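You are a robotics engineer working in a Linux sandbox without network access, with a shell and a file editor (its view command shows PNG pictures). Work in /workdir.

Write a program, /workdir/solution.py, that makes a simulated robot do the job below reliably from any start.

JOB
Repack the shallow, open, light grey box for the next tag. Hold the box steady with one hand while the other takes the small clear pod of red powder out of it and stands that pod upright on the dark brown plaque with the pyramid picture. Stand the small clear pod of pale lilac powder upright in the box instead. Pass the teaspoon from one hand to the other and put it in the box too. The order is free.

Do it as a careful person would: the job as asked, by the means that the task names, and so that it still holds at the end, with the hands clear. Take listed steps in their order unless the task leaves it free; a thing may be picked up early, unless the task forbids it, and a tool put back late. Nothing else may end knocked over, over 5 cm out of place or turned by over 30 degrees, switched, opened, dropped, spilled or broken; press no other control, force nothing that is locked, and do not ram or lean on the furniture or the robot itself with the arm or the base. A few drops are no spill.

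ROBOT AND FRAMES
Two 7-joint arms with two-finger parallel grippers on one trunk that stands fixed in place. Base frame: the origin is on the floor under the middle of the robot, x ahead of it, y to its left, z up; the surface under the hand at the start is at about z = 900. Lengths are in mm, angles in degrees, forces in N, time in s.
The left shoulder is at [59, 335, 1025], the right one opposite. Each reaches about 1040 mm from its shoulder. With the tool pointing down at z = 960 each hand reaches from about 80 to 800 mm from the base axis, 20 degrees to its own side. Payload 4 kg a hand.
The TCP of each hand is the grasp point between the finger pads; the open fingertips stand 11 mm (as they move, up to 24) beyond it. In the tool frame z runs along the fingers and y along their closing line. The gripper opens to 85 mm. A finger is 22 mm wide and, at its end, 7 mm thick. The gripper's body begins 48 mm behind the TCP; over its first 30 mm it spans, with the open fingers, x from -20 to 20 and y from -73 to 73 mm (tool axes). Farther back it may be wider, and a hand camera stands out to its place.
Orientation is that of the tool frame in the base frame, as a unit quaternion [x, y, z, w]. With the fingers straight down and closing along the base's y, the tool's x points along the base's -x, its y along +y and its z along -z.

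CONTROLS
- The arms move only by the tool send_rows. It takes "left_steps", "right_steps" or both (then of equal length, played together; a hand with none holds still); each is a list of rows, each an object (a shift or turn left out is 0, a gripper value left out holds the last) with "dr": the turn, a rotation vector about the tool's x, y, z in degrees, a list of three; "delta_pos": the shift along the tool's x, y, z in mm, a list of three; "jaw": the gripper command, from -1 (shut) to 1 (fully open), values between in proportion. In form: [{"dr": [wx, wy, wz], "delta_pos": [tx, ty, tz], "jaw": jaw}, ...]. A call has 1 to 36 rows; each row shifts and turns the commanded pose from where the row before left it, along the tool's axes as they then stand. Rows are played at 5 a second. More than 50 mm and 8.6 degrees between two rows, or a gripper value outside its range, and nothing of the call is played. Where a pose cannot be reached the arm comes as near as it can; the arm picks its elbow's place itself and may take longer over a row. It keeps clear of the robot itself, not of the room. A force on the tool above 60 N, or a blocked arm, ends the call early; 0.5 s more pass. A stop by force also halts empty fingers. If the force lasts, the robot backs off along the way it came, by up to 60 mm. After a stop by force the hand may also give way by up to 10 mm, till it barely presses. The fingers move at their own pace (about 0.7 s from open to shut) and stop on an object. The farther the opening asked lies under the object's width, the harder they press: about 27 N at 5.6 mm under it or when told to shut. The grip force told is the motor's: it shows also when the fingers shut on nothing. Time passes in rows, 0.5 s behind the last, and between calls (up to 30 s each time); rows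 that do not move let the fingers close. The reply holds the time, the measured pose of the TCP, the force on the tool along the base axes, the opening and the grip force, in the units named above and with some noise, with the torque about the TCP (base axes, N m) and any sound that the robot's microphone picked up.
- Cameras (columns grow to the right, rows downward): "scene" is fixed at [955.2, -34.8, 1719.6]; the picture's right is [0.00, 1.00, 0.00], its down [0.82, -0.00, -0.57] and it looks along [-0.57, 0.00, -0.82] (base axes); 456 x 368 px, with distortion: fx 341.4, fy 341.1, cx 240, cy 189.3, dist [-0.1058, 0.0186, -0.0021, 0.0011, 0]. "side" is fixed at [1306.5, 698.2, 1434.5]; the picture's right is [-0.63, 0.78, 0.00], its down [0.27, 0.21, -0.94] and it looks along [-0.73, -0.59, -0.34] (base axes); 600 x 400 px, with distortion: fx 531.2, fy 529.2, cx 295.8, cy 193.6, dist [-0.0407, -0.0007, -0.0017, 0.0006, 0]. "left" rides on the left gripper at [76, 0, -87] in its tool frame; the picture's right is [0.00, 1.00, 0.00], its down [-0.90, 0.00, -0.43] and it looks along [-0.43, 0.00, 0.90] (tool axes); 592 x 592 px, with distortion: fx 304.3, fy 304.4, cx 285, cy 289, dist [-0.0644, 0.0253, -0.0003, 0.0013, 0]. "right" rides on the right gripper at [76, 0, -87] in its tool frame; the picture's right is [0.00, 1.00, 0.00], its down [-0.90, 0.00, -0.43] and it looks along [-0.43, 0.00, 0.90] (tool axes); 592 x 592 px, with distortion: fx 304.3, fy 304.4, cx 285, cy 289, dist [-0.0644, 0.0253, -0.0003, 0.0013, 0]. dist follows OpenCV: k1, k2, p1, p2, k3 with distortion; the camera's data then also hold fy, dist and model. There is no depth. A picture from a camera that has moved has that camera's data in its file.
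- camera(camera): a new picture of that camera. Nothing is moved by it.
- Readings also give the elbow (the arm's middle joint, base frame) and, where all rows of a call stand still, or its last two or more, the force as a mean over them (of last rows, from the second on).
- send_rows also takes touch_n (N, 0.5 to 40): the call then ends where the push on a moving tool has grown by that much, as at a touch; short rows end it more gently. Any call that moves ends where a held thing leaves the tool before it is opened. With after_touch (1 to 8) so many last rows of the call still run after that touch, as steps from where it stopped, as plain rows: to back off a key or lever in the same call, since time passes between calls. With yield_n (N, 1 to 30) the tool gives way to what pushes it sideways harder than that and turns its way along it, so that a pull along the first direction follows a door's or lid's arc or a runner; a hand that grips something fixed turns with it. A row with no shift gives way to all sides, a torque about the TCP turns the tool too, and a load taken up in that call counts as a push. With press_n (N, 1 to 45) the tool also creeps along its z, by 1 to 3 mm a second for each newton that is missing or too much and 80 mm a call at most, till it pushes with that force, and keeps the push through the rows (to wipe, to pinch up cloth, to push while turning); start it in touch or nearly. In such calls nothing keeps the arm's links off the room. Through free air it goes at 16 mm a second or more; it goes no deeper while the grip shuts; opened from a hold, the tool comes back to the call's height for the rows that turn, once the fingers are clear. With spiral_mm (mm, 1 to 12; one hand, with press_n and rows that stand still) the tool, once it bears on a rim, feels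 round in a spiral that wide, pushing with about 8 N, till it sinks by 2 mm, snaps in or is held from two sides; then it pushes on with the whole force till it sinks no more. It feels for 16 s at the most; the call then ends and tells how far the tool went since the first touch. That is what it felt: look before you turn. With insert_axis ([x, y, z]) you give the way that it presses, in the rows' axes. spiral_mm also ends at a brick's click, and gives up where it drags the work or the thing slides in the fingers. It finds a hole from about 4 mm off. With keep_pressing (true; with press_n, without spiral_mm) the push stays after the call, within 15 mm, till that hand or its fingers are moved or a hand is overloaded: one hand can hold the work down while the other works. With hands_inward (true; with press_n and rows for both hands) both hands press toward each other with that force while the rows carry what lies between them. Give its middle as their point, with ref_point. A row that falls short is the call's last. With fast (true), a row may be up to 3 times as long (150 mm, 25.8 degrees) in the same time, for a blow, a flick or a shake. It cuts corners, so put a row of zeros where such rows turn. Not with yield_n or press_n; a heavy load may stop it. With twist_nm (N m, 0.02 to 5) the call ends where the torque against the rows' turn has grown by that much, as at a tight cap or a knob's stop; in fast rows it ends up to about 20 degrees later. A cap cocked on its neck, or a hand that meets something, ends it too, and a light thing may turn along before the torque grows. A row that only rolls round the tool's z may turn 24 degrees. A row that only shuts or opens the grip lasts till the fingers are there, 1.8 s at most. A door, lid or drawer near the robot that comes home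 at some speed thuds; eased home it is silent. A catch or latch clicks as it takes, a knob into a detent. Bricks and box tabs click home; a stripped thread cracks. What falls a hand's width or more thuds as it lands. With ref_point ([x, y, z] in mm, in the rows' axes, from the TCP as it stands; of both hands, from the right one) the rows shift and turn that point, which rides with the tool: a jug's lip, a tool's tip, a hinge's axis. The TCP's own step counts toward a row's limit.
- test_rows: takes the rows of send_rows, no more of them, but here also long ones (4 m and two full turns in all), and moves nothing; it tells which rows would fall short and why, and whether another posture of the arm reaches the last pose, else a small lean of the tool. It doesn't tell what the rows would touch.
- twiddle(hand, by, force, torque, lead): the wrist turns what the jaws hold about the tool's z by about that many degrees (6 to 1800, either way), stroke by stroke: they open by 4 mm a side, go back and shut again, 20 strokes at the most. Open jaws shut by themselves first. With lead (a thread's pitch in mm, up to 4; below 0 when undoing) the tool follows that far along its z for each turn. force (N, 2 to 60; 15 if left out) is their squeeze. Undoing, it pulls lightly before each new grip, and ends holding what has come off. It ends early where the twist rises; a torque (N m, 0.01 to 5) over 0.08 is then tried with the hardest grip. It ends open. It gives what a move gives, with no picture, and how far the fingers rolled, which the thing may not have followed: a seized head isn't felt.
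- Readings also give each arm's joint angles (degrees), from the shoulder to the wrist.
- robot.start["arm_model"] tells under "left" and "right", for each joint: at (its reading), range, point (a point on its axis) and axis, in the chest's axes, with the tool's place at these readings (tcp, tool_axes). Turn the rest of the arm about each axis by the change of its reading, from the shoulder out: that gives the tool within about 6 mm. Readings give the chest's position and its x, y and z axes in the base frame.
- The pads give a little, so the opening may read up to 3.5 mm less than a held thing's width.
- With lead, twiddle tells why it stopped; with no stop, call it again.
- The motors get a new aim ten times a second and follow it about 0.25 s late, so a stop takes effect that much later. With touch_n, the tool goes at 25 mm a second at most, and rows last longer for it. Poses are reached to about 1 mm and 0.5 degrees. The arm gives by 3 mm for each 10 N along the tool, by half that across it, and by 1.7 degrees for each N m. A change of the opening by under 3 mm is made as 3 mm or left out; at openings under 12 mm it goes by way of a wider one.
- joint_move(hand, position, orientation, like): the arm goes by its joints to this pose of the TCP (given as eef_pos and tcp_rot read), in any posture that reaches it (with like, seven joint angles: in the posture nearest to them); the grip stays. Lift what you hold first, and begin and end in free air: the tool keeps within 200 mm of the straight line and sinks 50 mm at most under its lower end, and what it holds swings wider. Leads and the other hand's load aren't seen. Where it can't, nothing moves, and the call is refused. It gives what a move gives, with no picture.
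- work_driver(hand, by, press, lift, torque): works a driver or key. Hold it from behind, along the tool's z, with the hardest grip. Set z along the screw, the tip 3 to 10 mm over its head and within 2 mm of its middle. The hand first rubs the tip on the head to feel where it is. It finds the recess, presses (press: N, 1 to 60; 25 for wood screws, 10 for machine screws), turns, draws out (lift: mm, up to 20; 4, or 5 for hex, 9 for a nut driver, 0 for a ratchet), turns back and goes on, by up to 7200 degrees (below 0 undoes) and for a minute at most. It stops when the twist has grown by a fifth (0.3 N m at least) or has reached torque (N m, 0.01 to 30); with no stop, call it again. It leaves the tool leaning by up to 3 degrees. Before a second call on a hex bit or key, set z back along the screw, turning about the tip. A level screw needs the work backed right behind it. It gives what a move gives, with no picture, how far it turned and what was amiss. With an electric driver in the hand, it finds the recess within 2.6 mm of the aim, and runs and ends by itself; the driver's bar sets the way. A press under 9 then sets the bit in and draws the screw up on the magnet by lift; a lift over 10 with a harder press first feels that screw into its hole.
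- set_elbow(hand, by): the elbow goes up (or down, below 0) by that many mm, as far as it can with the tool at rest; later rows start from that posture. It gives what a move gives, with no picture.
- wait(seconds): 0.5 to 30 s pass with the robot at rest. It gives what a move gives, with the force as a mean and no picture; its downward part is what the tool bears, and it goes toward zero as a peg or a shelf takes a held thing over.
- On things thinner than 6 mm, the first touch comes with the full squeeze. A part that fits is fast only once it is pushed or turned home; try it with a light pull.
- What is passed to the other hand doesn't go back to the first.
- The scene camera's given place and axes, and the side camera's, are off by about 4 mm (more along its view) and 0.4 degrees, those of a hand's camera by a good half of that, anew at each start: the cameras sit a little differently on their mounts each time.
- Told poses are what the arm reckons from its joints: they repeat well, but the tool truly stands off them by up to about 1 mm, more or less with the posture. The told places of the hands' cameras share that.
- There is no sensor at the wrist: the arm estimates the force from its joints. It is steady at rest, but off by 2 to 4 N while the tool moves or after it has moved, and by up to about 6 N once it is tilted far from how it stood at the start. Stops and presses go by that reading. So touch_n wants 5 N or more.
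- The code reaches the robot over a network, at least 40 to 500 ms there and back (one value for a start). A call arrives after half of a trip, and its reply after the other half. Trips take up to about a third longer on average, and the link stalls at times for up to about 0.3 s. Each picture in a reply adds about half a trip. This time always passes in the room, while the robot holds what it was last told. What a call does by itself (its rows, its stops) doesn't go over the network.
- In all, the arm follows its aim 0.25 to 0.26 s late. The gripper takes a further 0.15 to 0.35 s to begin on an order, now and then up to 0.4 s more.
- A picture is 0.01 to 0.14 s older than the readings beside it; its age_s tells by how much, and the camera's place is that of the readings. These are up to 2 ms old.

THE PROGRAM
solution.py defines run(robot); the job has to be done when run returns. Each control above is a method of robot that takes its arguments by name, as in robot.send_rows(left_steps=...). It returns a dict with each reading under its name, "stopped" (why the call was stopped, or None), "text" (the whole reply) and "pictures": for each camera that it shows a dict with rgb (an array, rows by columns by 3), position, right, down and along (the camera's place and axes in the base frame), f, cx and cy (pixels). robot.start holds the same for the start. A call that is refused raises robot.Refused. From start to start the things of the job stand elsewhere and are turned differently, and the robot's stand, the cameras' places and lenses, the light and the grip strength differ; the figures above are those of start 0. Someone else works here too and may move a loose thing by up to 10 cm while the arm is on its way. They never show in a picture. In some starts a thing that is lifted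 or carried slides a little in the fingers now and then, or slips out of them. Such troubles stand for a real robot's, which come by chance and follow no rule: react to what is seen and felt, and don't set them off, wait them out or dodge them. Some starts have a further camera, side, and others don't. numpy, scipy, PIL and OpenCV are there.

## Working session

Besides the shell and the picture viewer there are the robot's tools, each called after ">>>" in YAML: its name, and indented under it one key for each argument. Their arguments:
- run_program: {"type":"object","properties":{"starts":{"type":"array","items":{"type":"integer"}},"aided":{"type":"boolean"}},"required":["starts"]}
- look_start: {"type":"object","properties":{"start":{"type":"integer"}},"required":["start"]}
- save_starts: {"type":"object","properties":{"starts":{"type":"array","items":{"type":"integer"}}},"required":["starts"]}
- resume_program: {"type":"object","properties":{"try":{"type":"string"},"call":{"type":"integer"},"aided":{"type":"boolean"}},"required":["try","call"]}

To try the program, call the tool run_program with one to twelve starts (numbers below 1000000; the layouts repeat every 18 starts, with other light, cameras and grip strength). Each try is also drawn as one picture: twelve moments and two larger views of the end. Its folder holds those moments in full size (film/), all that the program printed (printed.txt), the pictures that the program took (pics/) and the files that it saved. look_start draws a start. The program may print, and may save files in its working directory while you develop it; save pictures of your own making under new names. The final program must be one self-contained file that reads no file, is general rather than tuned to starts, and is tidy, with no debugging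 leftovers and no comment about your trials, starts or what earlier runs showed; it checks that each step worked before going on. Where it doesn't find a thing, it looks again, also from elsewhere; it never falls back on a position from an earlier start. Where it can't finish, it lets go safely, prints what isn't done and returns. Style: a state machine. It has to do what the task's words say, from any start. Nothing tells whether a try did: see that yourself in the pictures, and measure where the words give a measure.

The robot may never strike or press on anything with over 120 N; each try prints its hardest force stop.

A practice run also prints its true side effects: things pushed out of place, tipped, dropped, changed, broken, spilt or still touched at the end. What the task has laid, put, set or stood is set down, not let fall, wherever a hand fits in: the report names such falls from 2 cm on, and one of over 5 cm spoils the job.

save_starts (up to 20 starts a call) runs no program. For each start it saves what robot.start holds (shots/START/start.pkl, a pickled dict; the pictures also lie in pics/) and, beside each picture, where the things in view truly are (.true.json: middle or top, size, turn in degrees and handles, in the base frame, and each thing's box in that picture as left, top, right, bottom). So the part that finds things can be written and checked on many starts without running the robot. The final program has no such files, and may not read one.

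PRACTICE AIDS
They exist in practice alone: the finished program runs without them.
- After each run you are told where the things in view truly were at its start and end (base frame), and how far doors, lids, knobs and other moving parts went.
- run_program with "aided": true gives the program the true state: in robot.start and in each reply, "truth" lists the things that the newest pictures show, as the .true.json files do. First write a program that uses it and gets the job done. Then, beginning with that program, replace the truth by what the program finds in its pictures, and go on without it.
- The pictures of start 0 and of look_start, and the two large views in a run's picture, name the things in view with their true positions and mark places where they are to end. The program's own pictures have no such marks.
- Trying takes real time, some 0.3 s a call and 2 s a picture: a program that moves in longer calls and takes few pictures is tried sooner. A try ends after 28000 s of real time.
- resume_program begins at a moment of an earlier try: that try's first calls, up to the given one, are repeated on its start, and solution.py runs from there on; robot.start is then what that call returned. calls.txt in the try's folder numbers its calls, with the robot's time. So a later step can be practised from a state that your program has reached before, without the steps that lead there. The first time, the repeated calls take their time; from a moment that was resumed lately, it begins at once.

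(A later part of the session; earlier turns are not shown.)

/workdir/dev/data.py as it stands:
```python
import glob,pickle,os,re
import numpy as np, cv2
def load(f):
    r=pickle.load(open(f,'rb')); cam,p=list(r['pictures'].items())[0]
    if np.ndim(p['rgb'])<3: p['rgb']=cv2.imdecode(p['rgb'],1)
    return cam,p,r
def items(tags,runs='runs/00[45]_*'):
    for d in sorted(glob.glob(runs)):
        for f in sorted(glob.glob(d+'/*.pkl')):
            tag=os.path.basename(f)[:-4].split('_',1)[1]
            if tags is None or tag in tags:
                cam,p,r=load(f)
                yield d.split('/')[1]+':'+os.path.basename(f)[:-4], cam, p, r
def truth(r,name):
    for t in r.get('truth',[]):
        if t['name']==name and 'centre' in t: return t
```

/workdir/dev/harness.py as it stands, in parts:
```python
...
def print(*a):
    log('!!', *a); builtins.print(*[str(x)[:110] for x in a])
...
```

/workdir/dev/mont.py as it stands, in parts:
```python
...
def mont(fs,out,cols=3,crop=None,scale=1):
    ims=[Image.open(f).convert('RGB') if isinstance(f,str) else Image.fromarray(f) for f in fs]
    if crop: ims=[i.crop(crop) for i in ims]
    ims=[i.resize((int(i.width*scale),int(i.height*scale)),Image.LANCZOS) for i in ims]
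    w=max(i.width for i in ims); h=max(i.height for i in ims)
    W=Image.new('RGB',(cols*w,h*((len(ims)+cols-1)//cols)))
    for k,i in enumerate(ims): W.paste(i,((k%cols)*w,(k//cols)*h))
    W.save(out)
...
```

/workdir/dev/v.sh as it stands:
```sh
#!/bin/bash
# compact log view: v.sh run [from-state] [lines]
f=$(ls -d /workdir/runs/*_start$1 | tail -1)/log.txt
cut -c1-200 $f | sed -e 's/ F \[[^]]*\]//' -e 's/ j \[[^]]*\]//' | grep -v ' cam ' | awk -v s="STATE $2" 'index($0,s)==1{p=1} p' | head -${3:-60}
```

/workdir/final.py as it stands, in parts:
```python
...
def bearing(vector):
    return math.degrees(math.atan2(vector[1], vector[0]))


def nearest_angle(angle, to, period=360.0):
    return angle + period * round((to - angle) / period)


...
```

>>> run_program:
  starts: [79,80,81,82,83,84,85,86]
  aided: true

```text
start 79: the program ran to its end; ended at 150 s after 96 calls; force stops 0; side effects: none; picture: runs/009_start79/film.png
truly, at the start (base frame, mm): powder tray middle [400.0, -160.0, 911.0], turned -90.0 degrees; red powder jar middle [400.0, -130.0, 918.0], turned -90.0 degrees; rust plaque middle [417.0, 182.0, 907.0], turned 86.0 degrees; lilac powder jar middle [765.0, -8.0, 914.0], turned 160.0 degrees; powder tray top [400.0, -160.0, 904.0], turned -90.0 degrees; teaspoon middle [349.0, -337.0, 907.0], turned 53.0 degrees; gear stencil middle [588.0, 68.0, 901.0], its own corners [[567.0, 195.0, 902.0], [547.0, -54.0, 900.0], [609.0, -59.0, 901.0], [629.0, 190.0, 902.0]], 100% lying open; red powder lid middle [400.0, -130.0, 929.0], turned -90.0 degrees; wave stencil middle [619.0, -46.0, 900.0], its own corners [[601.0, 10.0, 901.0], [597.0, -100.0, 900.0], [637.0, -101.0, 900.0], [641.0, 9.0, 901.0]], 100%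 lying open; word stencil middle [684.0, 96.0, 901.0], its own corners [[592.0, 179.0, 901.0], [599.0, 7.0, 900.0], [776.0, 14.0, 900.0], [770.0, 186.0, 901.0]], 100% lying open; blue art tile middle [688.0, -43.0, 902.0], turned -105.0 degrees; lilac powder lid middle [765.0, -8.0, 925.0], turned 160.0 degrees; long board middle [625.0, -230.0, 903.0], turned -90.0 degrees; wooden rubbing stick middle [595.0, 442.0, 902.0], turned -142.0 degrees; brown craft sheet middle [692.0, 388.0, 901.0], its own corners [[543.0, 589.0, 901.0], [542.0, 189.0, 901.0], [841.0, 188.0, 901.0], [842.0, 588.0, 901.0]], 100% lying open; frosted table mat middle [690.0, 391.0, 901.0], turned -90.0 degrees
truly, at the end (base frame, mm): powder tray middle [400.0, -161.0, 911.0], turned -90.0 degrees; red powder jar middle [414.0, 181.0, 928.0], turned -91.0 degrees; rust plaque middle [417.0, 182.0, 907.0], turned 86.0 degrees; lilac powder jar middle [421.0, -183.0, 918.0], turned 159.0 degrees; powder tray top [400.0, -161.0, 904.0], turned -90.0 degrees; teaspoon middle [373.0, -159.0, 911.0], turned -90.0 degrees; heat tool switch middle [600.0, -475.0, 961.0], slid to 0.0 (shut 0.0, open 12.0); heat tool middle [565.0, -475.0, 928.0], turned -90.0 degrees; red powder lid middle [413.0, 181.0, 939.0], turned -91.0 degrees; lilac powder lid middle [421.0, -183.0, 929.0], turned 159.0 degrees; wooden rubbing stick middle [595.0, 442.0, 902.0], turned -142.0 degrees; rub-on transfer sheet middle [546.0, 639.0, 901.0], its own corners [[424.0, 679.0, 900.0], [468.0, 537.0, 901.0], [668.0, 599.0, 902.0], [625.0, 740.0, 900.0]], 100% lying open; long board middle [625.0, -230.0, 903.0], turned -90.0 degrees; frosted table mat middle [690.0, 391.0, 901.0], turned -90.0 degrees; brown craft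 sheet middle [692.0, 388.0, 901.0], its own corners [[543.0, 589.0, 901.0], [542.0, 189.0, 901.0], [841.0, 188.0, 901.0], [842.0, 588.0, 901.0]], 100% lying open; painted tag middle [719.0, 515.0, 903.0], turned -100.0 degrees
truly, parts that move: heat tool switch slides from 0 (shut) to 12 (open) mm: 0 at the start, 0 to 0 on the way, 0 at the end

start 80: the program ran to its end; ended at 156 s after 101 calls; force stops 0; side effects: none; picture: runs/009_start80/film.png
truly, at the start (base frame, mm): powder tray middle [500.0, -110.0, 911.0], turned -90.0 degrees; red powder jar middle [500.0, -80.0, 918.0], turned -90.0 degrees; rust plaque middle [509.0, 192.0, 907.0], turned 97.0 degrees; lilac powder jar middle [865.0, 42.0, 914.0], turned 160.0 degrees; powder tray top [500.0, -110.0, 904.0], turned -90.0 degrees; teaspoon middle [567.0, -278.0, 907.0], turned 29.0 degrees; red powder lid middle [500.0, -80.0, 929.0], turned -90.0 degrees
truly, at the end (base frame, mm): powder tray middle [500.0, -112.0, 911.0], turned -90.0 degrees; red powder jar middle [508.0, 190.0, 928.0], turned -90.0 degrees; rust plaque middle [509.0, 192.0, 907.0], turned 97.0 degrees; lilac powder jar middle [521.0, -133.0, 918.0], turned 160.0 degrees; powder tray top [500.0, -112.0, 904.0], turned -90.0 degrees; teaspoon middle [471.0, -110.0, 911.0], turned -91.0 degrees; red powder lid middle [508.0, 190.0, 939.0], turned -90.0 degrees; heat tool middle [665.0, -425.0, 928.0], turned -90.0 degrees; lilac powder lid middle [521.0, -133.0, 929.0], turned 160.0 degrees; heat tool switch middle [700.0, -425.0, 961.0], slid to 0.0 (shut 0.0, open 12.0); wooden rubbing stick middle [695.0, 492.0, 902.0], turned -142.0 degrees
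truly, parts that move: heat tool switch slides from 0 (shut) to 12 (open) mm: 0 at the start, 0 to 0 on the way, 0 at the end

start 81: the program ran to its end; ended at 176 s after 107 calls; force stops 0; side effects: none; picture: runs/009_start81/film.png
truly, at the start (base frame, mm): powder tray middle [450.0, -110.0, 911.0], turned -90.0 degrees; red powder jar middle [450.0, -80.0, 918.0], turned -90.0 degrees; rust plaque middle [525.0, 94.0, 907.0], turned -91.0 degrees; lilac powder jar middle [815.0, 42.0, 914.0], turned 160.0 degrees; powder tray top [450.0, -110.0, 904.0], turned -90.0 degrees; teaspoon middle [367.0, -370.0, 907.0], turned 143.0 degrees; red powder lid middle [450.0, -80.0, 929.0], turned -90.0 degrees; gear stencil middle [638.0, 118.0, 901.0], its own corners [[617.0, 245.0, 902.0], [597.0, -4.0, 900.0], [659.0, -9.0, 901.0], [679.0, 240.0, 902.0]], 100% lying open; wave stencil middle [669.0, 4.0, 900.0], its own corners [[651.0, 60.0, 901.0], [647.0, -50.0, 900.0], [687.0, -51.0, 900.0], [691.0, 59.0, 901.0]], 100% lying open
truly, at the end (base frame, mm): powder tray middle [450.0, -113.0, 911.0], turned -90.0 degrees; red powder jar middle [522.0, 93.0, 928.0], turned -91.0 degrees; rust plaque middle [525.0, 94.0, 907.0], turned -91.0 degrees; lilac powder jar middle [471.0, -134.0, 918.0], turned 160.0 degrees; powder tray top [450.0, -113.0, 904.0], turned -90.0 degrees; teaspoon middle [421.0, -112.0, 911.0], turned -91.0 degrees; heat tool switch middle [650.0, -425.0, 961.0], slid to 0.0 (shut 0.0, open 12.0); heat tool middle [615.0, -425.0, 928.0], turned -90.0 degrees; lilac powder lid middle [471.0, -134.0, 929.0], turned 160.0 degrees; wooden rubbing stick middle [645.0, 492.0, 902.0], turned -142.0 degrees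; red powder lid middle [522.0, 93.0, 939.0], turned -91.0 degrees; rub-on transfer sheet middle [596.0, 689.0, 901.0], its own corners [[474.0, 729.0, 900.0], [518.0, 587.0, 901.0], [718.0, 649.0, 902.0], [675.0, 790.0, 900.0]], 100% lying open; frosted table mat middle [740.0, 441.0, 901.0], turned -90.0 degrees; brown craft sheet middle [742.0, 438.0, 901.0], its own corners [[593.0, 639.0, 901.0], [592.0, 239.0, 901.0], [891.0, 238.0, 901.0], [892.0, 638.0, 901.0]], 100% lying open; long board middle [675.0, -180.0, 903.0], turned -90.0 degrees
truly, parts that move: heat tool switch slides from 0 (shut) to 12 (open) mm: 0 at the start, 0 to 0 on the way, 0 at the end
TAKE_SPOON: the teaspoon is no longer between the fingers

start 82: the program ran to its end; ended at 152 s after 97 calls; force stops 0; side effects: none; picture: runs/009_start82/film.png
truly, at the start (base frame, mm): powder tray middle [400.0, -110.0, 911.0], turned -90.0 degrees; red powder jar middle [400.0, -80.0, 918.0], turned -90.0 degrees; rust plaque middle [403.0, 189.0, 907.0], turned -71.0 degrees; lilac powder jar middle [765.0, 42.0, 914.0], turned 160.0 degrees; powder tray top [400.0, -110.0, 904.0], turned -90.0 degrees; teaspoon middle [533.0, -289.0, 907.0], turned -110.0 degrees; red powder lid middle [400.0, -80.0, 929.0], turned -90.0 degrees; gear stencil middle [588.0, 118.0, 901.0], its own corners [[567.0, 245.0, 902.0], [547.0, -4.0, 900.0], [609.0, -9.0, 901.0], [629.0, 240.0, 902.0]], 100% lying open; long board middle [625.0, -180.0, 903.0], turned -90.0 degrees; wave stencil middle [619.0, 4.0, 900.0], its own corners [[601.0, 60.0, 901.0], [597.0, -50.0, 900.0], [637.0, -51.0, 900.0], [641.0, 59.0, 901.0]], 100% lying open; word stencil middle [684.0, 146.0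, 901.0], its own corners [[592.0, 229.0, 901.0], [599.0, 57.0, 900.0], [776.0, 64.0, 900.0], [770.0, 236.0, 901.0]], 100% lying open; blue art tile middle [688.0, 7.0, 902.0], turned -105.0 degrees; heat tool switch middle [600.0, -425.0, 961.0], slid to 0.0 (shut 0.0, open 12.0); heat tool middle [565.0, -425.0, 928.0], turned -90.0 degrees; remedy word stamp middle [720.0, -168.0, 912.0], turned -103.0 degrees; lilac powder lid middle [765.0, 42.0, 925.0], turned 160.0 degrees
truly, at the end (base frame, mm): powder tray middle [400.0, -115.0, 911.0], turned -90.0 degrees; red powder jar middle [403.0, 189.0, 928.0], turned -90.0 degrees; rust plaque middle [403.0, 189.0, 907.0], turned -71.0 degrees; lilac powder jar middle [422.0, -137.0, 918.0], turned 160.0 degrees; powder tray top [400.0, -115.0, 904.0], turned -90.0 degrees; teaspoon middle [374.0, -113.0, 911.0], turned -91.0 degrees; heat tool switch middle [600.0, -425.0, 961.0], slid to 0.0 (shut 0.0, open 12.0); heat tool middle [565.0, -425.0, 928.0], turned -90.0 degrees; red powder lid middle [403.0, 189.0, 939.0], turned -90.0 degrees; wooden rubbing stick middle [595.0, 492.0, 902.0], turned -142.0 degrees; lilac powder lid middle [422.0, -137.0, 929.0], turned 160.0 degrees; frosted table mat middle [690.0, 441.0, 901.0], turned -90.0 degrees; brown craft sheet middle [692.0, 438.0, 901.0], its own corners [[543.0, 639.0, 901.0], [542.0, 239.0, 901.0], [841.0, 238.0, 901.0], [842.0, 638.0, 901.0]], 100% lying open; long board middle [625.0, -180.0, 903.0], turned -90.0 degrees; rub-on transfer sheet middle [546.0, 689.0, 901.0], its own corners [[424.0, 729.0, 900.0], [468.0, 587.0, 901.0], [668.0, 649.0, 902.0], [625.0, 790.0, 900.0]], 100% lying open; gear stencil middle [588.0, 118.0, 901.0], its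 own corners [[567.0, 245.0, 902.0], [547.0, -4.0, 900.0], [609.0, -9.0, 901.0], [629.0, 240.0, 902.0]], 100% lying open
truly, parts that move: heat tool switch slides from 0 (shut) to 12 (open) mm: 0 at the start, 0 to 0 on the way, 0 at the end

start 83: the program ran to its end; ended at 179 s after 96 calls; force stops 0; side effects: none; picture: runs/009_start83/film.png
truly, at the start (base frame, mm): powder tray middle [450.0, -110.0, 911.0], turned -90.0 degrees; red powder jar middle [450.0, -80.0, 918.0], turned -90.0 degrees; rust plaque middle [456.0, 305.0, 907.0], turned 18.0 degrees; lilac powder jar middle [815.0, 42.0, 914.0], turned 160.0 degrees; powder tray top [450.0, -110.0, 904.0], turned -90.0 degrees; teaspoon middle [497.0, -289.0, 907.0], turned -36.0 degrees; red powder lid middle [450.0, -80.0, 929.0], turned -90.0 degrees; long board middle [675.0, -180.0, 903.0], turned -90.0 degrees; gear stencil middle [638.0, 118.0, 901.0], its own corners [[617.0, 245.0, 902.0], [597.0, -4.0, 900.0], [659.0, -9.0, 901.0], [679.0, 240.0, 902.0]], 100% lying open; wave stencil middle [669.0, 4.0, 900.0], its own corners [[651.0, 60.0, 901.0], [647.0, -50.0, 900.0], [687.0, -51.0, 900.0], [691.0, 59.0, 901.0]], 100% lying open; heat tool switch middle [650.0, -425.0, 961.0], slid to 0.0 (shut 0.0, open 12.0); heat tool middle [615.0, -425.0, 928.0], turned -90.0 degrees; remedy word stamp middle [770.0, -168.0, 912.0], turned -103.0 degrees; word stencil middle [734.0, 146.0, 901.0], its own corners [[642.0, 229.0, 901.0], [649.0, 57.0, 900.0], [826.0, 64.0, 900.0], [820.0, 236.0, 901.0]], 100% lying open; blue art tile middle [738.0, 7.0, 902.0], turned -105.0 degrees; curious word stamp middle [820.0, -150.0, 912.0], turned -81.0 degrees
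truly, at the end (base frame, mm): powder tray middle [450.0, -113.0, 911.0], turned -90.0 degrees; red powder jar middle [459.0, 308.0, 928.0], turned -90.0 degrees; rust plaque middle [456.0, 305.0, 907.0], turned 18.0 degrees; lilac powder jar middle [471.0, -131.0, 918.0], turned 160.0 degrees; powder tray top [450.0, -113.0, 904.0], turned -90.0 degrees; teaspoon middle [422.0, -111.0, 911.0], turned -92.0 degrees; red powder lid middle [459.0, 308.0, 939.0], turned -90.0 degrees; heat tool switch middle [650.0, -425.0, 961.0], slid to 0.0 (shut 0.0, open 12.0); heat tool middle [615.0, -425.0, 928.0], turned -90.0 degrees; lilac powder lid middle [471.0, -131.0, 929.0], turned 160.0 degrees; wooden rubbing stick middle [645.0, 492.0, 902.0], turned -142.0 degrees; rub-on transfer sheet middle [596.0, 689.0, 901.0], its own corners [[474.0, 729.0, 900.0], [518.0, 587.0, 901.0], [718.0, 649.0, 902.0], [675.0, 790.0, 900.0]], 100% lying open; frosted table mat middle [740.0, 441.0, 901.0], turned -90.0 degrees; brown craft sheet middle [742.0, 438.0, 901.0], its own corners [[593.0, 639.0, 901.0], [592.0, 239.0, 901.0], [891.0, 238.0, 901.0], [892.0, 638.0, 901.0]], 100% lying open; long board middle [675.0, -180.0, 903.0], turned -90.0 degrees
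truly, parts that move: heat tool switch slides from 0 (shut) to 12 (open) mm: 0 at the start, 0 to 0 on the way, 0 at the end

start 84: the program ran to its end; ended at 165 s after 110 calls; force stops 0; side effects: none; picture: runs/009_start84/film.png
truly, at the start (base frame, mm): powder tray middle [500.0, -110.0, 911.0], turned -90.0 degrees; red powder jar middle [500.0, -80.0, 918.0], turned -90.0 degrees; rust plaque middle [510.0, 120.0, 907.0], turned -105.0 degrees; lilac powder jar middle [865.0, 42.0, 914.0], turned 160.0 degrees; powder tray top [500.0, -110.0, 904.0], turned -90.0 degrees; teaspoon middle [657.0, -306.0, 907.0], turned 93.0 degrees; red powder lid middle [500.0, -80.0, 929.0], turned -90.0 degrees; gear stencil middle [688.0, 118.0, 901.0], its own corners [[667.0, 245.0, 902.0], [647.0, -4.0, 900.0], [709.0, -9.0, 901.0], [729.0, 240.0, 902.0]], 100% lying open; long board middle [725.0, -180.0, 903.0], turned -90.0 degrees; heat tool middle [665.0, -425.0, 928.0], turned -90.0 degrees; heat tool switch middle [700.0, -425.0, 961.0], slid to 0.0 (shut 0.0, open 12.0); wave stencil middle [719.0, 4.0, 900.0], its own corners [[701.0, 60.0, 901.0], [697.0, -50.0, 900.0], [737.0, -51.0, 900.0], [741.0, 59.0, 901.0]], 100% lying open; word stencil middle [784.0, 146.0, 901.0], its own corners [[692.0, 229.0, 901.0], [699.0, 57.0, 900.0], [876.0, 64.0, 900.0], [870.0, 236.0, 901.0]], 100% lying open
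truly, at the end (base frame, mm): powder tray middle [499.0, -108.0, 911.0], turned -90.0 degrees; red powder jar middle [512.0, 120.0, 928.0], turned -90.0 degrees; rust plaque middle [510.0, 120.0, 907.0], turned -105.0 degrees; lilac powder jar middle [521.0, -129.0, 918.0], turned 160.0 degrees; powder tray top [499.0, -108.0, 904.0], turned -90.0 degrees; teaspoon middle [467.0, -111.0, 911.0], turned -92.0 degrees; heat tool middle [665.0, -425.0, 928.0], turned -90.0 degrees; heat tool switch middle [700.0, -425.0, 961.0], slid to 0.0 (shut 0.0, open 12.0); red powder lid middle [512.0, 120.0, 939.0], turned -90.0 degrees; lilac powder lid middle [521.0, -129.0, 929.0], turned 160.0 degrees; wooden rubbing stick middle [695.0, 492.0, 902.0], turned -142.0 degrees
truly, parts that move: heat tool switch slides from 0 (shut) to 12 (open) mm: 0 at the start, 0 to 0 on the way, 0 at the end
TAKE_SPOON: stopped in row 4 (right hand): the held thing left the tool; the commanded pose is now the measure

start 85: the program ran to its end; ended at 151 s after 97 calls; force stops 0; side effects: none; picture: runs/009_start85/film.png
truly, at the start (base frame, mm): powder tray middle [400.0, -160.0, 911.0], turned -90.0 degrees; red powder jar middle [400.0, -130.0, 918.0], turned -90.0 degrees; rust plaque middle [442.0, 76.0, 907.0], turned -19.0 degrees; lilac powder jar middle [765.0, -8.0, 914.0], turned 160.0 degrees; powder tray top [400.0, -160.0, 904.0], turned -90.0 degrees; teaspoon middle [392.0, -404.0, 907.0], turned 88.0 degrees; red powder lid middle [400.0, -130.0, 929.0], turned -90.0 degrees; long board middle [625.0, -230.0, 903.0], turned -90.0 degrees; gear stencil middle [588.0, 68.0, 901.0], its own corners [[567.0, 195.0, 902.0], [547.0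, -54.0, 900.0], [609.0, -59.0, 901.0], [629.0, 190.0, 902.0]], 100% lying open; heat tool switch middle [600.0, -475.0, 961.0], slid to 0.0 (shut 0.0, open 12.0); heat tool middle [565.0, -475.0, 928.0], turned -90.0 degrees; wave stencil middle [619.0, -46.0, 900.0], its own corners [[601.0, 10.0, 901.0], [597.0, -100.0, 900.0], [637.0, -101.0, 900.0], [641.0, 9.0, 901.0]], 100% lying open; remedy word stamp middle [720.0, -218.0, 912.0], turned -103.0 degrees; word stencil middle [684.0, 96.0, 901.0], its own corners [[592.0, 179.0, 901.0], [598.0, 7.0, 900.0], [776.0, 14.0, 900.0], [770.0, 186.0, 901.0]], 100% lying open; blue art tile middle [688.0, -43.0, 902.0], turned -105.0 degrees
truly, at the end (base frame, mm): powder tray middle [400.0, -163.0, 911.0], turned -90.0 degrees; red powder jar middle [442.0, 75.0, 928.0], turned -90.0 degrees; rust plaque middle [442.0, 76.0, 907.0], turned -19.0 degrees; lilac powder jar middle [422.0, -183.0, 918.0], turned 160.0 degrees; powder tray top [400.0, -163.0, 904.0], turned -90.0 degrees; teaspoon middle [372.0, -162.0, 911.0], turned -90.0 degrees; heat tool switch middle [600.0, -475.0, 961.0], slid to 0.0 (shut 0.0, open 12.0); heat tool middle [565.0, -475.0, 928.0], turned -90.0 degrees; lilac powder lid middle [422.0, -183.0, 929.0], turned 160.0 degrees; wooden rubbing stick middle [595.0, 443.0, 902.0], turned -142.0 degrees; rub-on transfer sheet middle [546.0, 639.0, 901.0], its own corners [[424.0, 679.0, 900.0], [468.0, 537.0, 901.0], [668.0, 599.0, 902.0], [625.0, 740.0, 900.0]], 100% lying open; long board middle [625.0, -230.0, 903.0], turned -90.0 degrees; red powder lid middle [442.0, 75.0, 939.0], turned -90.0 degrees; frosted table mat middle [690.0, 391.0, 901.0], turned -90.0 degrees; brown craft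 sheet middle [692.0, 389.0, 901.0], its own corners [[543.0, 589.0, 901.0], [542.0, 189.0, 901.0], [841.0, 188.0, 901.0], [842.0, 588.0, 901.0]], 100% lying open; painted tag middle [719.0, 515.0, 903.0], turned -100.0 degrees
truly, parts that move: heat tool switch slides from 0 (shut) to 12 (open) mm: 0 at the start, 0 to 0 on the way, 0 at the end

start 86: the program ran to its end; ended at 154 s after 98 calls; force stops 0; side effects: none; picture: runs/009_start86/film.png
truly, at the start (base frame, mm): powder tray middle [450.0, -110.0, 911.0], turned -90.0 degrees; red powder jar middle [450.0, -80.0, 918.0], turned -90.0 degrees; rust plaque middle [468.0, 114.0, 907.0], turned -93.0 degrees; lilac powder jar middle [815.0, 42.0, 914.0], turned 160.0 degrees; powder tray top [450.0, -110.0, 904.0], turned -90.0 degrees; teaspoon middle [504.0, -288.0, 907.0], turned -7.0 degrees; red powder lid middle [450.0, -80.0, 929.0], turned -90.0 degrees; gear stencil middle [638.0, 118.0, 901.0], its own corners [[617.0, 245.0, 902.0], [597.0, -4.0, 900.0], [659.0, -9.0, 901.0], [679.0, 240.0, 902.0]], 100% lying open; wave stencil middle [669.0, 4.0, 900.0], its own corners [[651.0, 60.0, 901.0], [647.0, -50.0, 900.0], [687.0, -51.0, 900.0], [691.0, 59.0, 901.0]], 100% lying open; word stencil middle [734.0, 146.0, 901.0], its own corners [[642.0, 229.0, 901.0], [649.0, 57.0, 900.0], [826.0, 64.0, 900.0], [820.0, 236.0, 901.0]], 100% lying open; blue art tile middle [738.0, 7.0, 902.0], turned -105.0 degrees; long board middle [675.0, -180.0, 903.0], turned -90.0 degrees; wooden rubbing stick middle [645.0, 492.0, 902.0], turned -142.0 degrees; lilac powder lid middle [815.0, 42.0, 925.0], turned 160.0 degrees
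truly, at the end (base frame, mm): powder tray middle [450.0, -109.0, 911.0], turned -90.0 degrees; red powder jar middle [468.0, 115.0, 928.0], turned -89.0 degrees; rust plaque middle [468.0, 114.0, 907.0], turned -93.0 degrees; lilac powder jar middle [472.0, -130.0, 918.0], turned 161.0 degrees; powder tray top [450.0, -109.0, 904.0], turned -90.0 degrees; teaspoon middle [424.0, -107.0, 911.0], turned -90.0 degrees; heat tool switch middle [650.0, -425.0, 961.0], slid to 0.0 (shut 0.0, open 12.0); heat tool middle [615.0, -425.0, 928.0], turned -90.0 degrees; lilac powder lid middle [472.0, -130.0, 929.0], turned 161.0 degrees; red powder lid middle [468.0, 115.0, 939.0], turned -89.0 degrees; wooden rubbing stick middle [645.0, 492.0, 902.0], turned -142.0 degrees; rub-on transfer sheet middle [596.0, 689.0, 901.0], its own corners [[474.0, 729.0, 900.0], [518.0, 587.0, 901.0], [718.0, 649.0, 902.0], [675.0, 790.0, 900.0]], 100% lying open; frosted table mat middle [740.0, 441.0, 901.0], turned -90.0 degrees; brown craft sheet middle [742.0, 438.0, 901.0], its own corners [[593.0, 639.0, 901.0], [592.0, 239.0, 901.0], [891.0, 238.0, 901.0], [892.0, 638.0, 901.0]], 100% lying open; long board middle [675.0, -180.0, 903.0], turned -90.0 degrees
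truly, parts that move: heat tool switch slides from 0 (shut) to 12 (open) mm: 0 at the start, 0 to 0 on the way, 0 at the end
```

```bash
cd /workdir && cat > dev/slide.py <<'E'
import sys; sys.path.insert(0,'dev')
from ev import *
runs=sys.argv[1]
for d in sorted(glob.glob(runs)):
    out=[]
    for tag,name,h in (('stand_red','red powder jar','left'),('stand_lilac','lilac powder jar','left'),('pass_spoon','teaspoon','right'),('sight_spoon','teaspoon','left')):
        for n,cam,p,r in list(items([tag],d))[-1:]:
            t=truth(r,name)
            if not t: out.append(tag[-5:]+' -'); continue
            R=Rotation.from_quat(r[h+'_tcp_rot']).as_matrix(); e=R.T@(np.array(t['centre'])-r[h+'_eef_pos'])
            out.append(f"{tag[-5:] if 'stand' in tag else tag[:4]} {e.round(0).astype(int).tolist()} t{t['tilt']}"+(f" y{nearest_angle(t['yaw']-bearing(R[:,1])-90,0,180):.0f}" if name=='teaspoon' else ''))
    print(d[-7:],' | '.join(out))
E
python3 dev/slide.py 'runs/00[789]_*'; grep -h 'STOP' runs/00[89]*/log.txt | cut -c1-60,130-220 | sed -e 's/[0-9.]\+/#/g' | sort | uniq -c | sort -rn | head -5; for d in runs/00[89]*; do awk -v d=$d '/^STATE/{s=$2} /STOP/{print d, s, $1, $7,$8,$9}' $d/log.txt; done | head -30
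```

```text
start54 d_red [-5, 0, 18] t0 | lilac [-9, -1, 15] t0 | pass [-10, 0, 21] t2 y0 | sigh [-38, 0, 34] t3 y1
start57 d_red [-2, 0, 18] t0 | lilac [-5, 0, 18] t0 | pass [-3, 0, 20] t8 y0 | sigh [-43, 0, 36] t7 y1
start72 d_red [-2, 0, 19] t0 | lilac [-3, 0, 19] t0 | pass [-7, 0, 20] t4 y0 | sigh [-41, 0, 34] t4 y0
start73 d_red [-2, 1, 19] t0 | lilac [-3, 0, 17] t0 | pass [-8, 0, 20] t5 y-1 | sigh [-40, 0, 35] t5 y-1
start74 d_red [-3, 0, 18] t1 | lilac [-7, 0, 16] t0 | pass [-6, 0, 21] t1 y-1 | sigh [-41, 0, 35] t1 y-1
start76 d_red [-3, 1, 18] t0 | lilac [-4, 0, 17] t0 | pass [-5, 0, 21] t6 y0 | sigh [-41, 0, 36] t6 y1
start77 d_red [-5, 0, 17] t0 | lilac [-7, 0, 15] t1 | pass [-8, 0, 20] t1 y-0 | sigh [-39, -1, 34] t1 y-0
start78 d_red [-1, 0, 18] t0 | lilac [-5, 1, 16] t0 | pass [-5, 1, 19] t0 y-0 | sigh [-42, -1, 36] t0 y-0
start79 d_red [-7, 0, 17] t0 | lilac [-7, 0, 13] t1 | pass [-6, 1, 19] t1 y-1 | sigh [-41, 0, 34] t1 y-1
start80 d_red [-2, -1, 19] t0 | lilac [-5, 1, 16] t0 | pass [-5, -1, 20] t1 y-1 | sigh [-42, 0, 33] t1 y0
start81 d_red [-2, -1, 19] t0 | lilac [-2, 1, 16] t0 | pass [-6, 0, 20] t0 y-0 | sigh [-41, 1, 33] t1 y-0
start82 d_red [-3, -1, 19] t0 | lilac [-4, 0, 17] t1 | pass [-3, 0, 20] t2 y-0 | sigh [-42, 0, 36] t2 y-0
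start83 d_red [-6, 0, 16] t0 | lilac [-6, -1, 15] t0 | pass [-6, -1, 21] t3 y-0 | sigh [-41, 0, 34] t3 y-0
start84 d_red [-3, -1, 19] t0 | lilac [-6, 1, 14] t0 | pass [-9, 0, 20] t18 y-3 | sigh [-38, 0, 33] t20 y-2
start85 d_red [-3, 0, 17] t0 | lilac [-7, 1, 17] t0 | pass [-4, 0, 20] t1 y-0 | sigh [-43, 0, 36] t1 y-1
start86 d_red [-8, 0, 16] t0 | lilac [-9, 1, 16] t0 | pass [-4, 0, 20] t3 y-0 | sigh [-41, 0, 36] t4 y-0
      3    # t# send_ l n=# touch [#, #, #] gap # row # (left hand): the force on the tool changed by as much as was asked; the commanded po
      2    # t# send_ l n=# touch [#, -#, #] gap #w # (left hand): the force on the tool changed by as much as was asked; the commanded pose
      2    # t# send_ l n=# touch [#, #, #] gap # ow # (left hand): the force on the tool changed by as much as was asked; the commanded pos
      1    # t# send_ r n=# [#, -#, #] gap # F [-#right hand): the held thing left the tool; the commanded pose is now the measured one 
      1    # t# send_ r n=# [#, -#, #] gap # F [# hand): the held thing left the tool; the commanded pose is now the measured one 
runs/008_start72 stand_red 25 [445.5, 131.7, 946.0]
runs/008_start72 take_spoon 78 -163.5, 973.8] gap
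runs/008_start73 stand_red 25 [478.8, 126.3, 946.2]
runs/008_start74 stand_red 25 [497.8, 131.9, 945.5]
runs/008_start78 stand_red 24 [515.1, 222.6, 944.8]
runs/009_start80 stand_red 25 [507.8, 197.1, 945.6]
runs/009_start80 stand_lilac 54 [514.5, -130.9, 933.5]
runs/009_start81 stand_red 25 [520.9, 99.4, 946.0]
runs/009_start81 stand_lilac 50 [464.2, -129.9, 932.3]
runs/009_start82 stand_red 25 [402.1, 193.6, 946.5]
runs/009_start83 stand_red 25 [458.2, 308.6, 945.2]
runs/009_start84 stand_red 25 [511.3, 124.6, 945.7]
runs/009_start84 take_spoon 69 -296.1, 971.6] gap
runs/009_start85 stand_lilac 51 [416.9, -181.1, 935.4]
runs/009_start86 stand_lilac 51 [468.8, -128.7, 935.9]
```

```bash
cd /workdir && dev/v.sh 84 take_spoon 48; python3 - <<'E'
import sys; sys.path.insert(0,'dev')
from data import *; from mont import mont
import glob
fs=sorted(glob.glob('runs/009_start84/*spoon.pkl'))
print([f[-20:] for f in fs])
mont([load(f)[1]['rgb'] for f in fs[3:9]],'pics/m1.png',3,scale=0.7)
r=load([f for f in fs if 'pass' in f][0])[2]; print(truth(r,'teaspoon'))
E
```

```text
STATE take_spoon
   59 t94 send_ l n=12 [379.7, 399.0, 1160.1] gap 85.2  
   60 t95 send_ r n=4 [330.0, -229.7, 1160.6] gap 85.2  
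      see teaspoon [([661.3, -304.4, 900.0], 91.9, 0.69), ([662.9, -409.6, 900.0], 12.6, 0.51), ([672.2, -208.3, 900.0], -105.9, 0.46)]
   62 t100 send_ r n=12 [661.2, -297.8, 998.8] gap 85.2  
      see teaspoon [([655.8, -301.9, 900.0], 91.9, 0.99), ([607.2, -413.3, 900.0], 174.4, 0.59), ([692.8, -408.7, 900.0], 10.8, 0.55)]
   64 t102 send_ r n=1 [655.9, -295.8, 1000.2] gap 26.4  
   65 t103 send_ r n=1 [654.9, -295.2, 963.7] gap 26.4  
   66 t105 send_ r n=8 touch [655.9, -296.3, 925.5] gap 26.4  
   68 t107 send_ r n=1 [655.8, -296.2, 925.8] gap 6.0  
   69 t108 send_ r n=4 [656.2, -296.1, 971.6] gap 0.0 STOP stopped in row 4 (right hand): the held thing left the tool; the commanded pose is now the mea
!! TAKE_SPOON: stopped in row 4 (right hand): the held thing left the tool; the commanded pose is now the measured one
   70 t109 send_ r n=2 [656.2, -296.1, 1000.0] gap 0.0  
STATE take_spoon
   71 t111 send_ l n=1 [379.3, 401.1, 1160.2] gap 85.2  
      see pod [([658.2, -395.4, 900.0], 0.0, 0.59), ([664.8, -380.4, 900.0], 0.0, 0.56), ([659.7, -247.5, 900.0], 0.0, 0.47)]
   72 t113 send_ r n=1 [656.1, -296.1, 1000.1] gap 85.2  
      T teaspoon [652.0, -317.0, 907.0] yaw 91.0 tilt 13
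      see teaspoon [([650.6, -314.0, 900.0], 91.7, 0.97), ([691.5, -408.8, 900.0], 11.6, 0.6), ([711.1, -408.6, 900.0], 10.0, 0.59)]
   74 t114 send_ r n=1 [650.6, -307.7, 999.5] gap 85.2  
      see teaspoon [([650.4, -314.5, 900.0], 91.6, 0.97), ([693.8, -408.3, 900.0], 12.6, 0.7), ([715.6, -408.1, 900.0], 11.9, 0.6)]
   76 t116 send_ r n=1 [650.6, -307.9, 999.7] gap 26.0  
   77 t117 send_ r n=1 [650.0, -308.2, 963.1] gap 26.0  
   78 t120 send_ r n=8 touch [650.6, -308.5, 927.0] gap 26.0  
   80 t121 send_ r n=1 [650.4, -308.6, 928.0] gap 6.0  
   81 t123 send_ r n=4 [650.1, -308.6, 973.1] gap 6.0  
   82 t124 send_ r n=4 [585.7, -232.4, 974.4] gap 6.0  
STATE pass_spoon
   83 t129 send_ r n=22 [475.2, -113.6, 974.3] gap 6.0  
      T teaspoon [475.0, -105.0, 954.0] yaw -93.0 tilt 18
      see box [([501.9, -110.3, 900.0], -0.4, 0.84), ([501.5, -152.0, 900.0], -0.4, 0.65), ([501.7, -166.3, 900.0], -0.3, 0.61)]
   85 t133 send_ l n=13 [476.5, -20.3, 1007.2] gap 29.6  
   86 t136 send_ l n=12 touch [474.8, -55.0, 959.7] gap 29.6  
   87 t137 send_ l n=1 [474.8, -54.9, 959.8] gap 8.8  
   88 t138 send_ r n=1 [475.2, -113.4, 974.3] gap 30.0  
   89 t139 send_ r n=2 [475.0, -114.1, 1000.2] gap 30.0  
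STATE sight_spoon
   90 t140 send_ r n=2 [474.8, -107.0, 1059.8] gap 85.2  
      T teaspoon [475.0, -105.0, 954.0] yaw -92.0 tilt 20
      see box [([501.9, -111.6, 900.0], -0.3, 0.93), ([502.0, -82.3, 900.0], -0.7, 0.55), ([502.3, -56.7, 900.0], -0.6, 0.51)]
   92 t144 send_ r n=12 [381.0, -400.1, 1160.9] gap 85.2  
STATE lay_spoon
   93 t145 send_ l n=2 [472.5, -61.3, 963.3] gap 8.8  
   94 t148 send_ l n=13 touch [470.8, -63.9, 933.2] gap 8.4  
   95 t149 send_ l n=1 [470.5, -63.9, 931.8] gap 24.4  
   96 t151 send_ l n=4 [470.7, -31.1, 1000.7] gap 24.4  
STATE check_spoon
   97 t152 send_ r n=1 [380.0, -399.8, 1159.5] gap 85.2  
['4/018_take_spoon.pkl', '4/019_take_spoon.pkl', '4/020_take_spoon.pkl', '4/021_take_spoon.pkl', '4/022_take_spoon.pkl', '4/023_take_spoon.pkl', '4/024_pass_spoon.pkl', '/025_sight_spoon.pkl', '/026_check_spoon.pkl', '/027_check_spoon.pkl']
{'name': 'teaspoon', 'centre': [475.0, -105.0, 954.0], 'size': [140.0, 29.0, 14.0], 'yaw': -93.0, 'tilt': 18, 'foot_top_z': [942.0, 966.0], 'handles': [[475.0, -86.0, 954.0]]}
```

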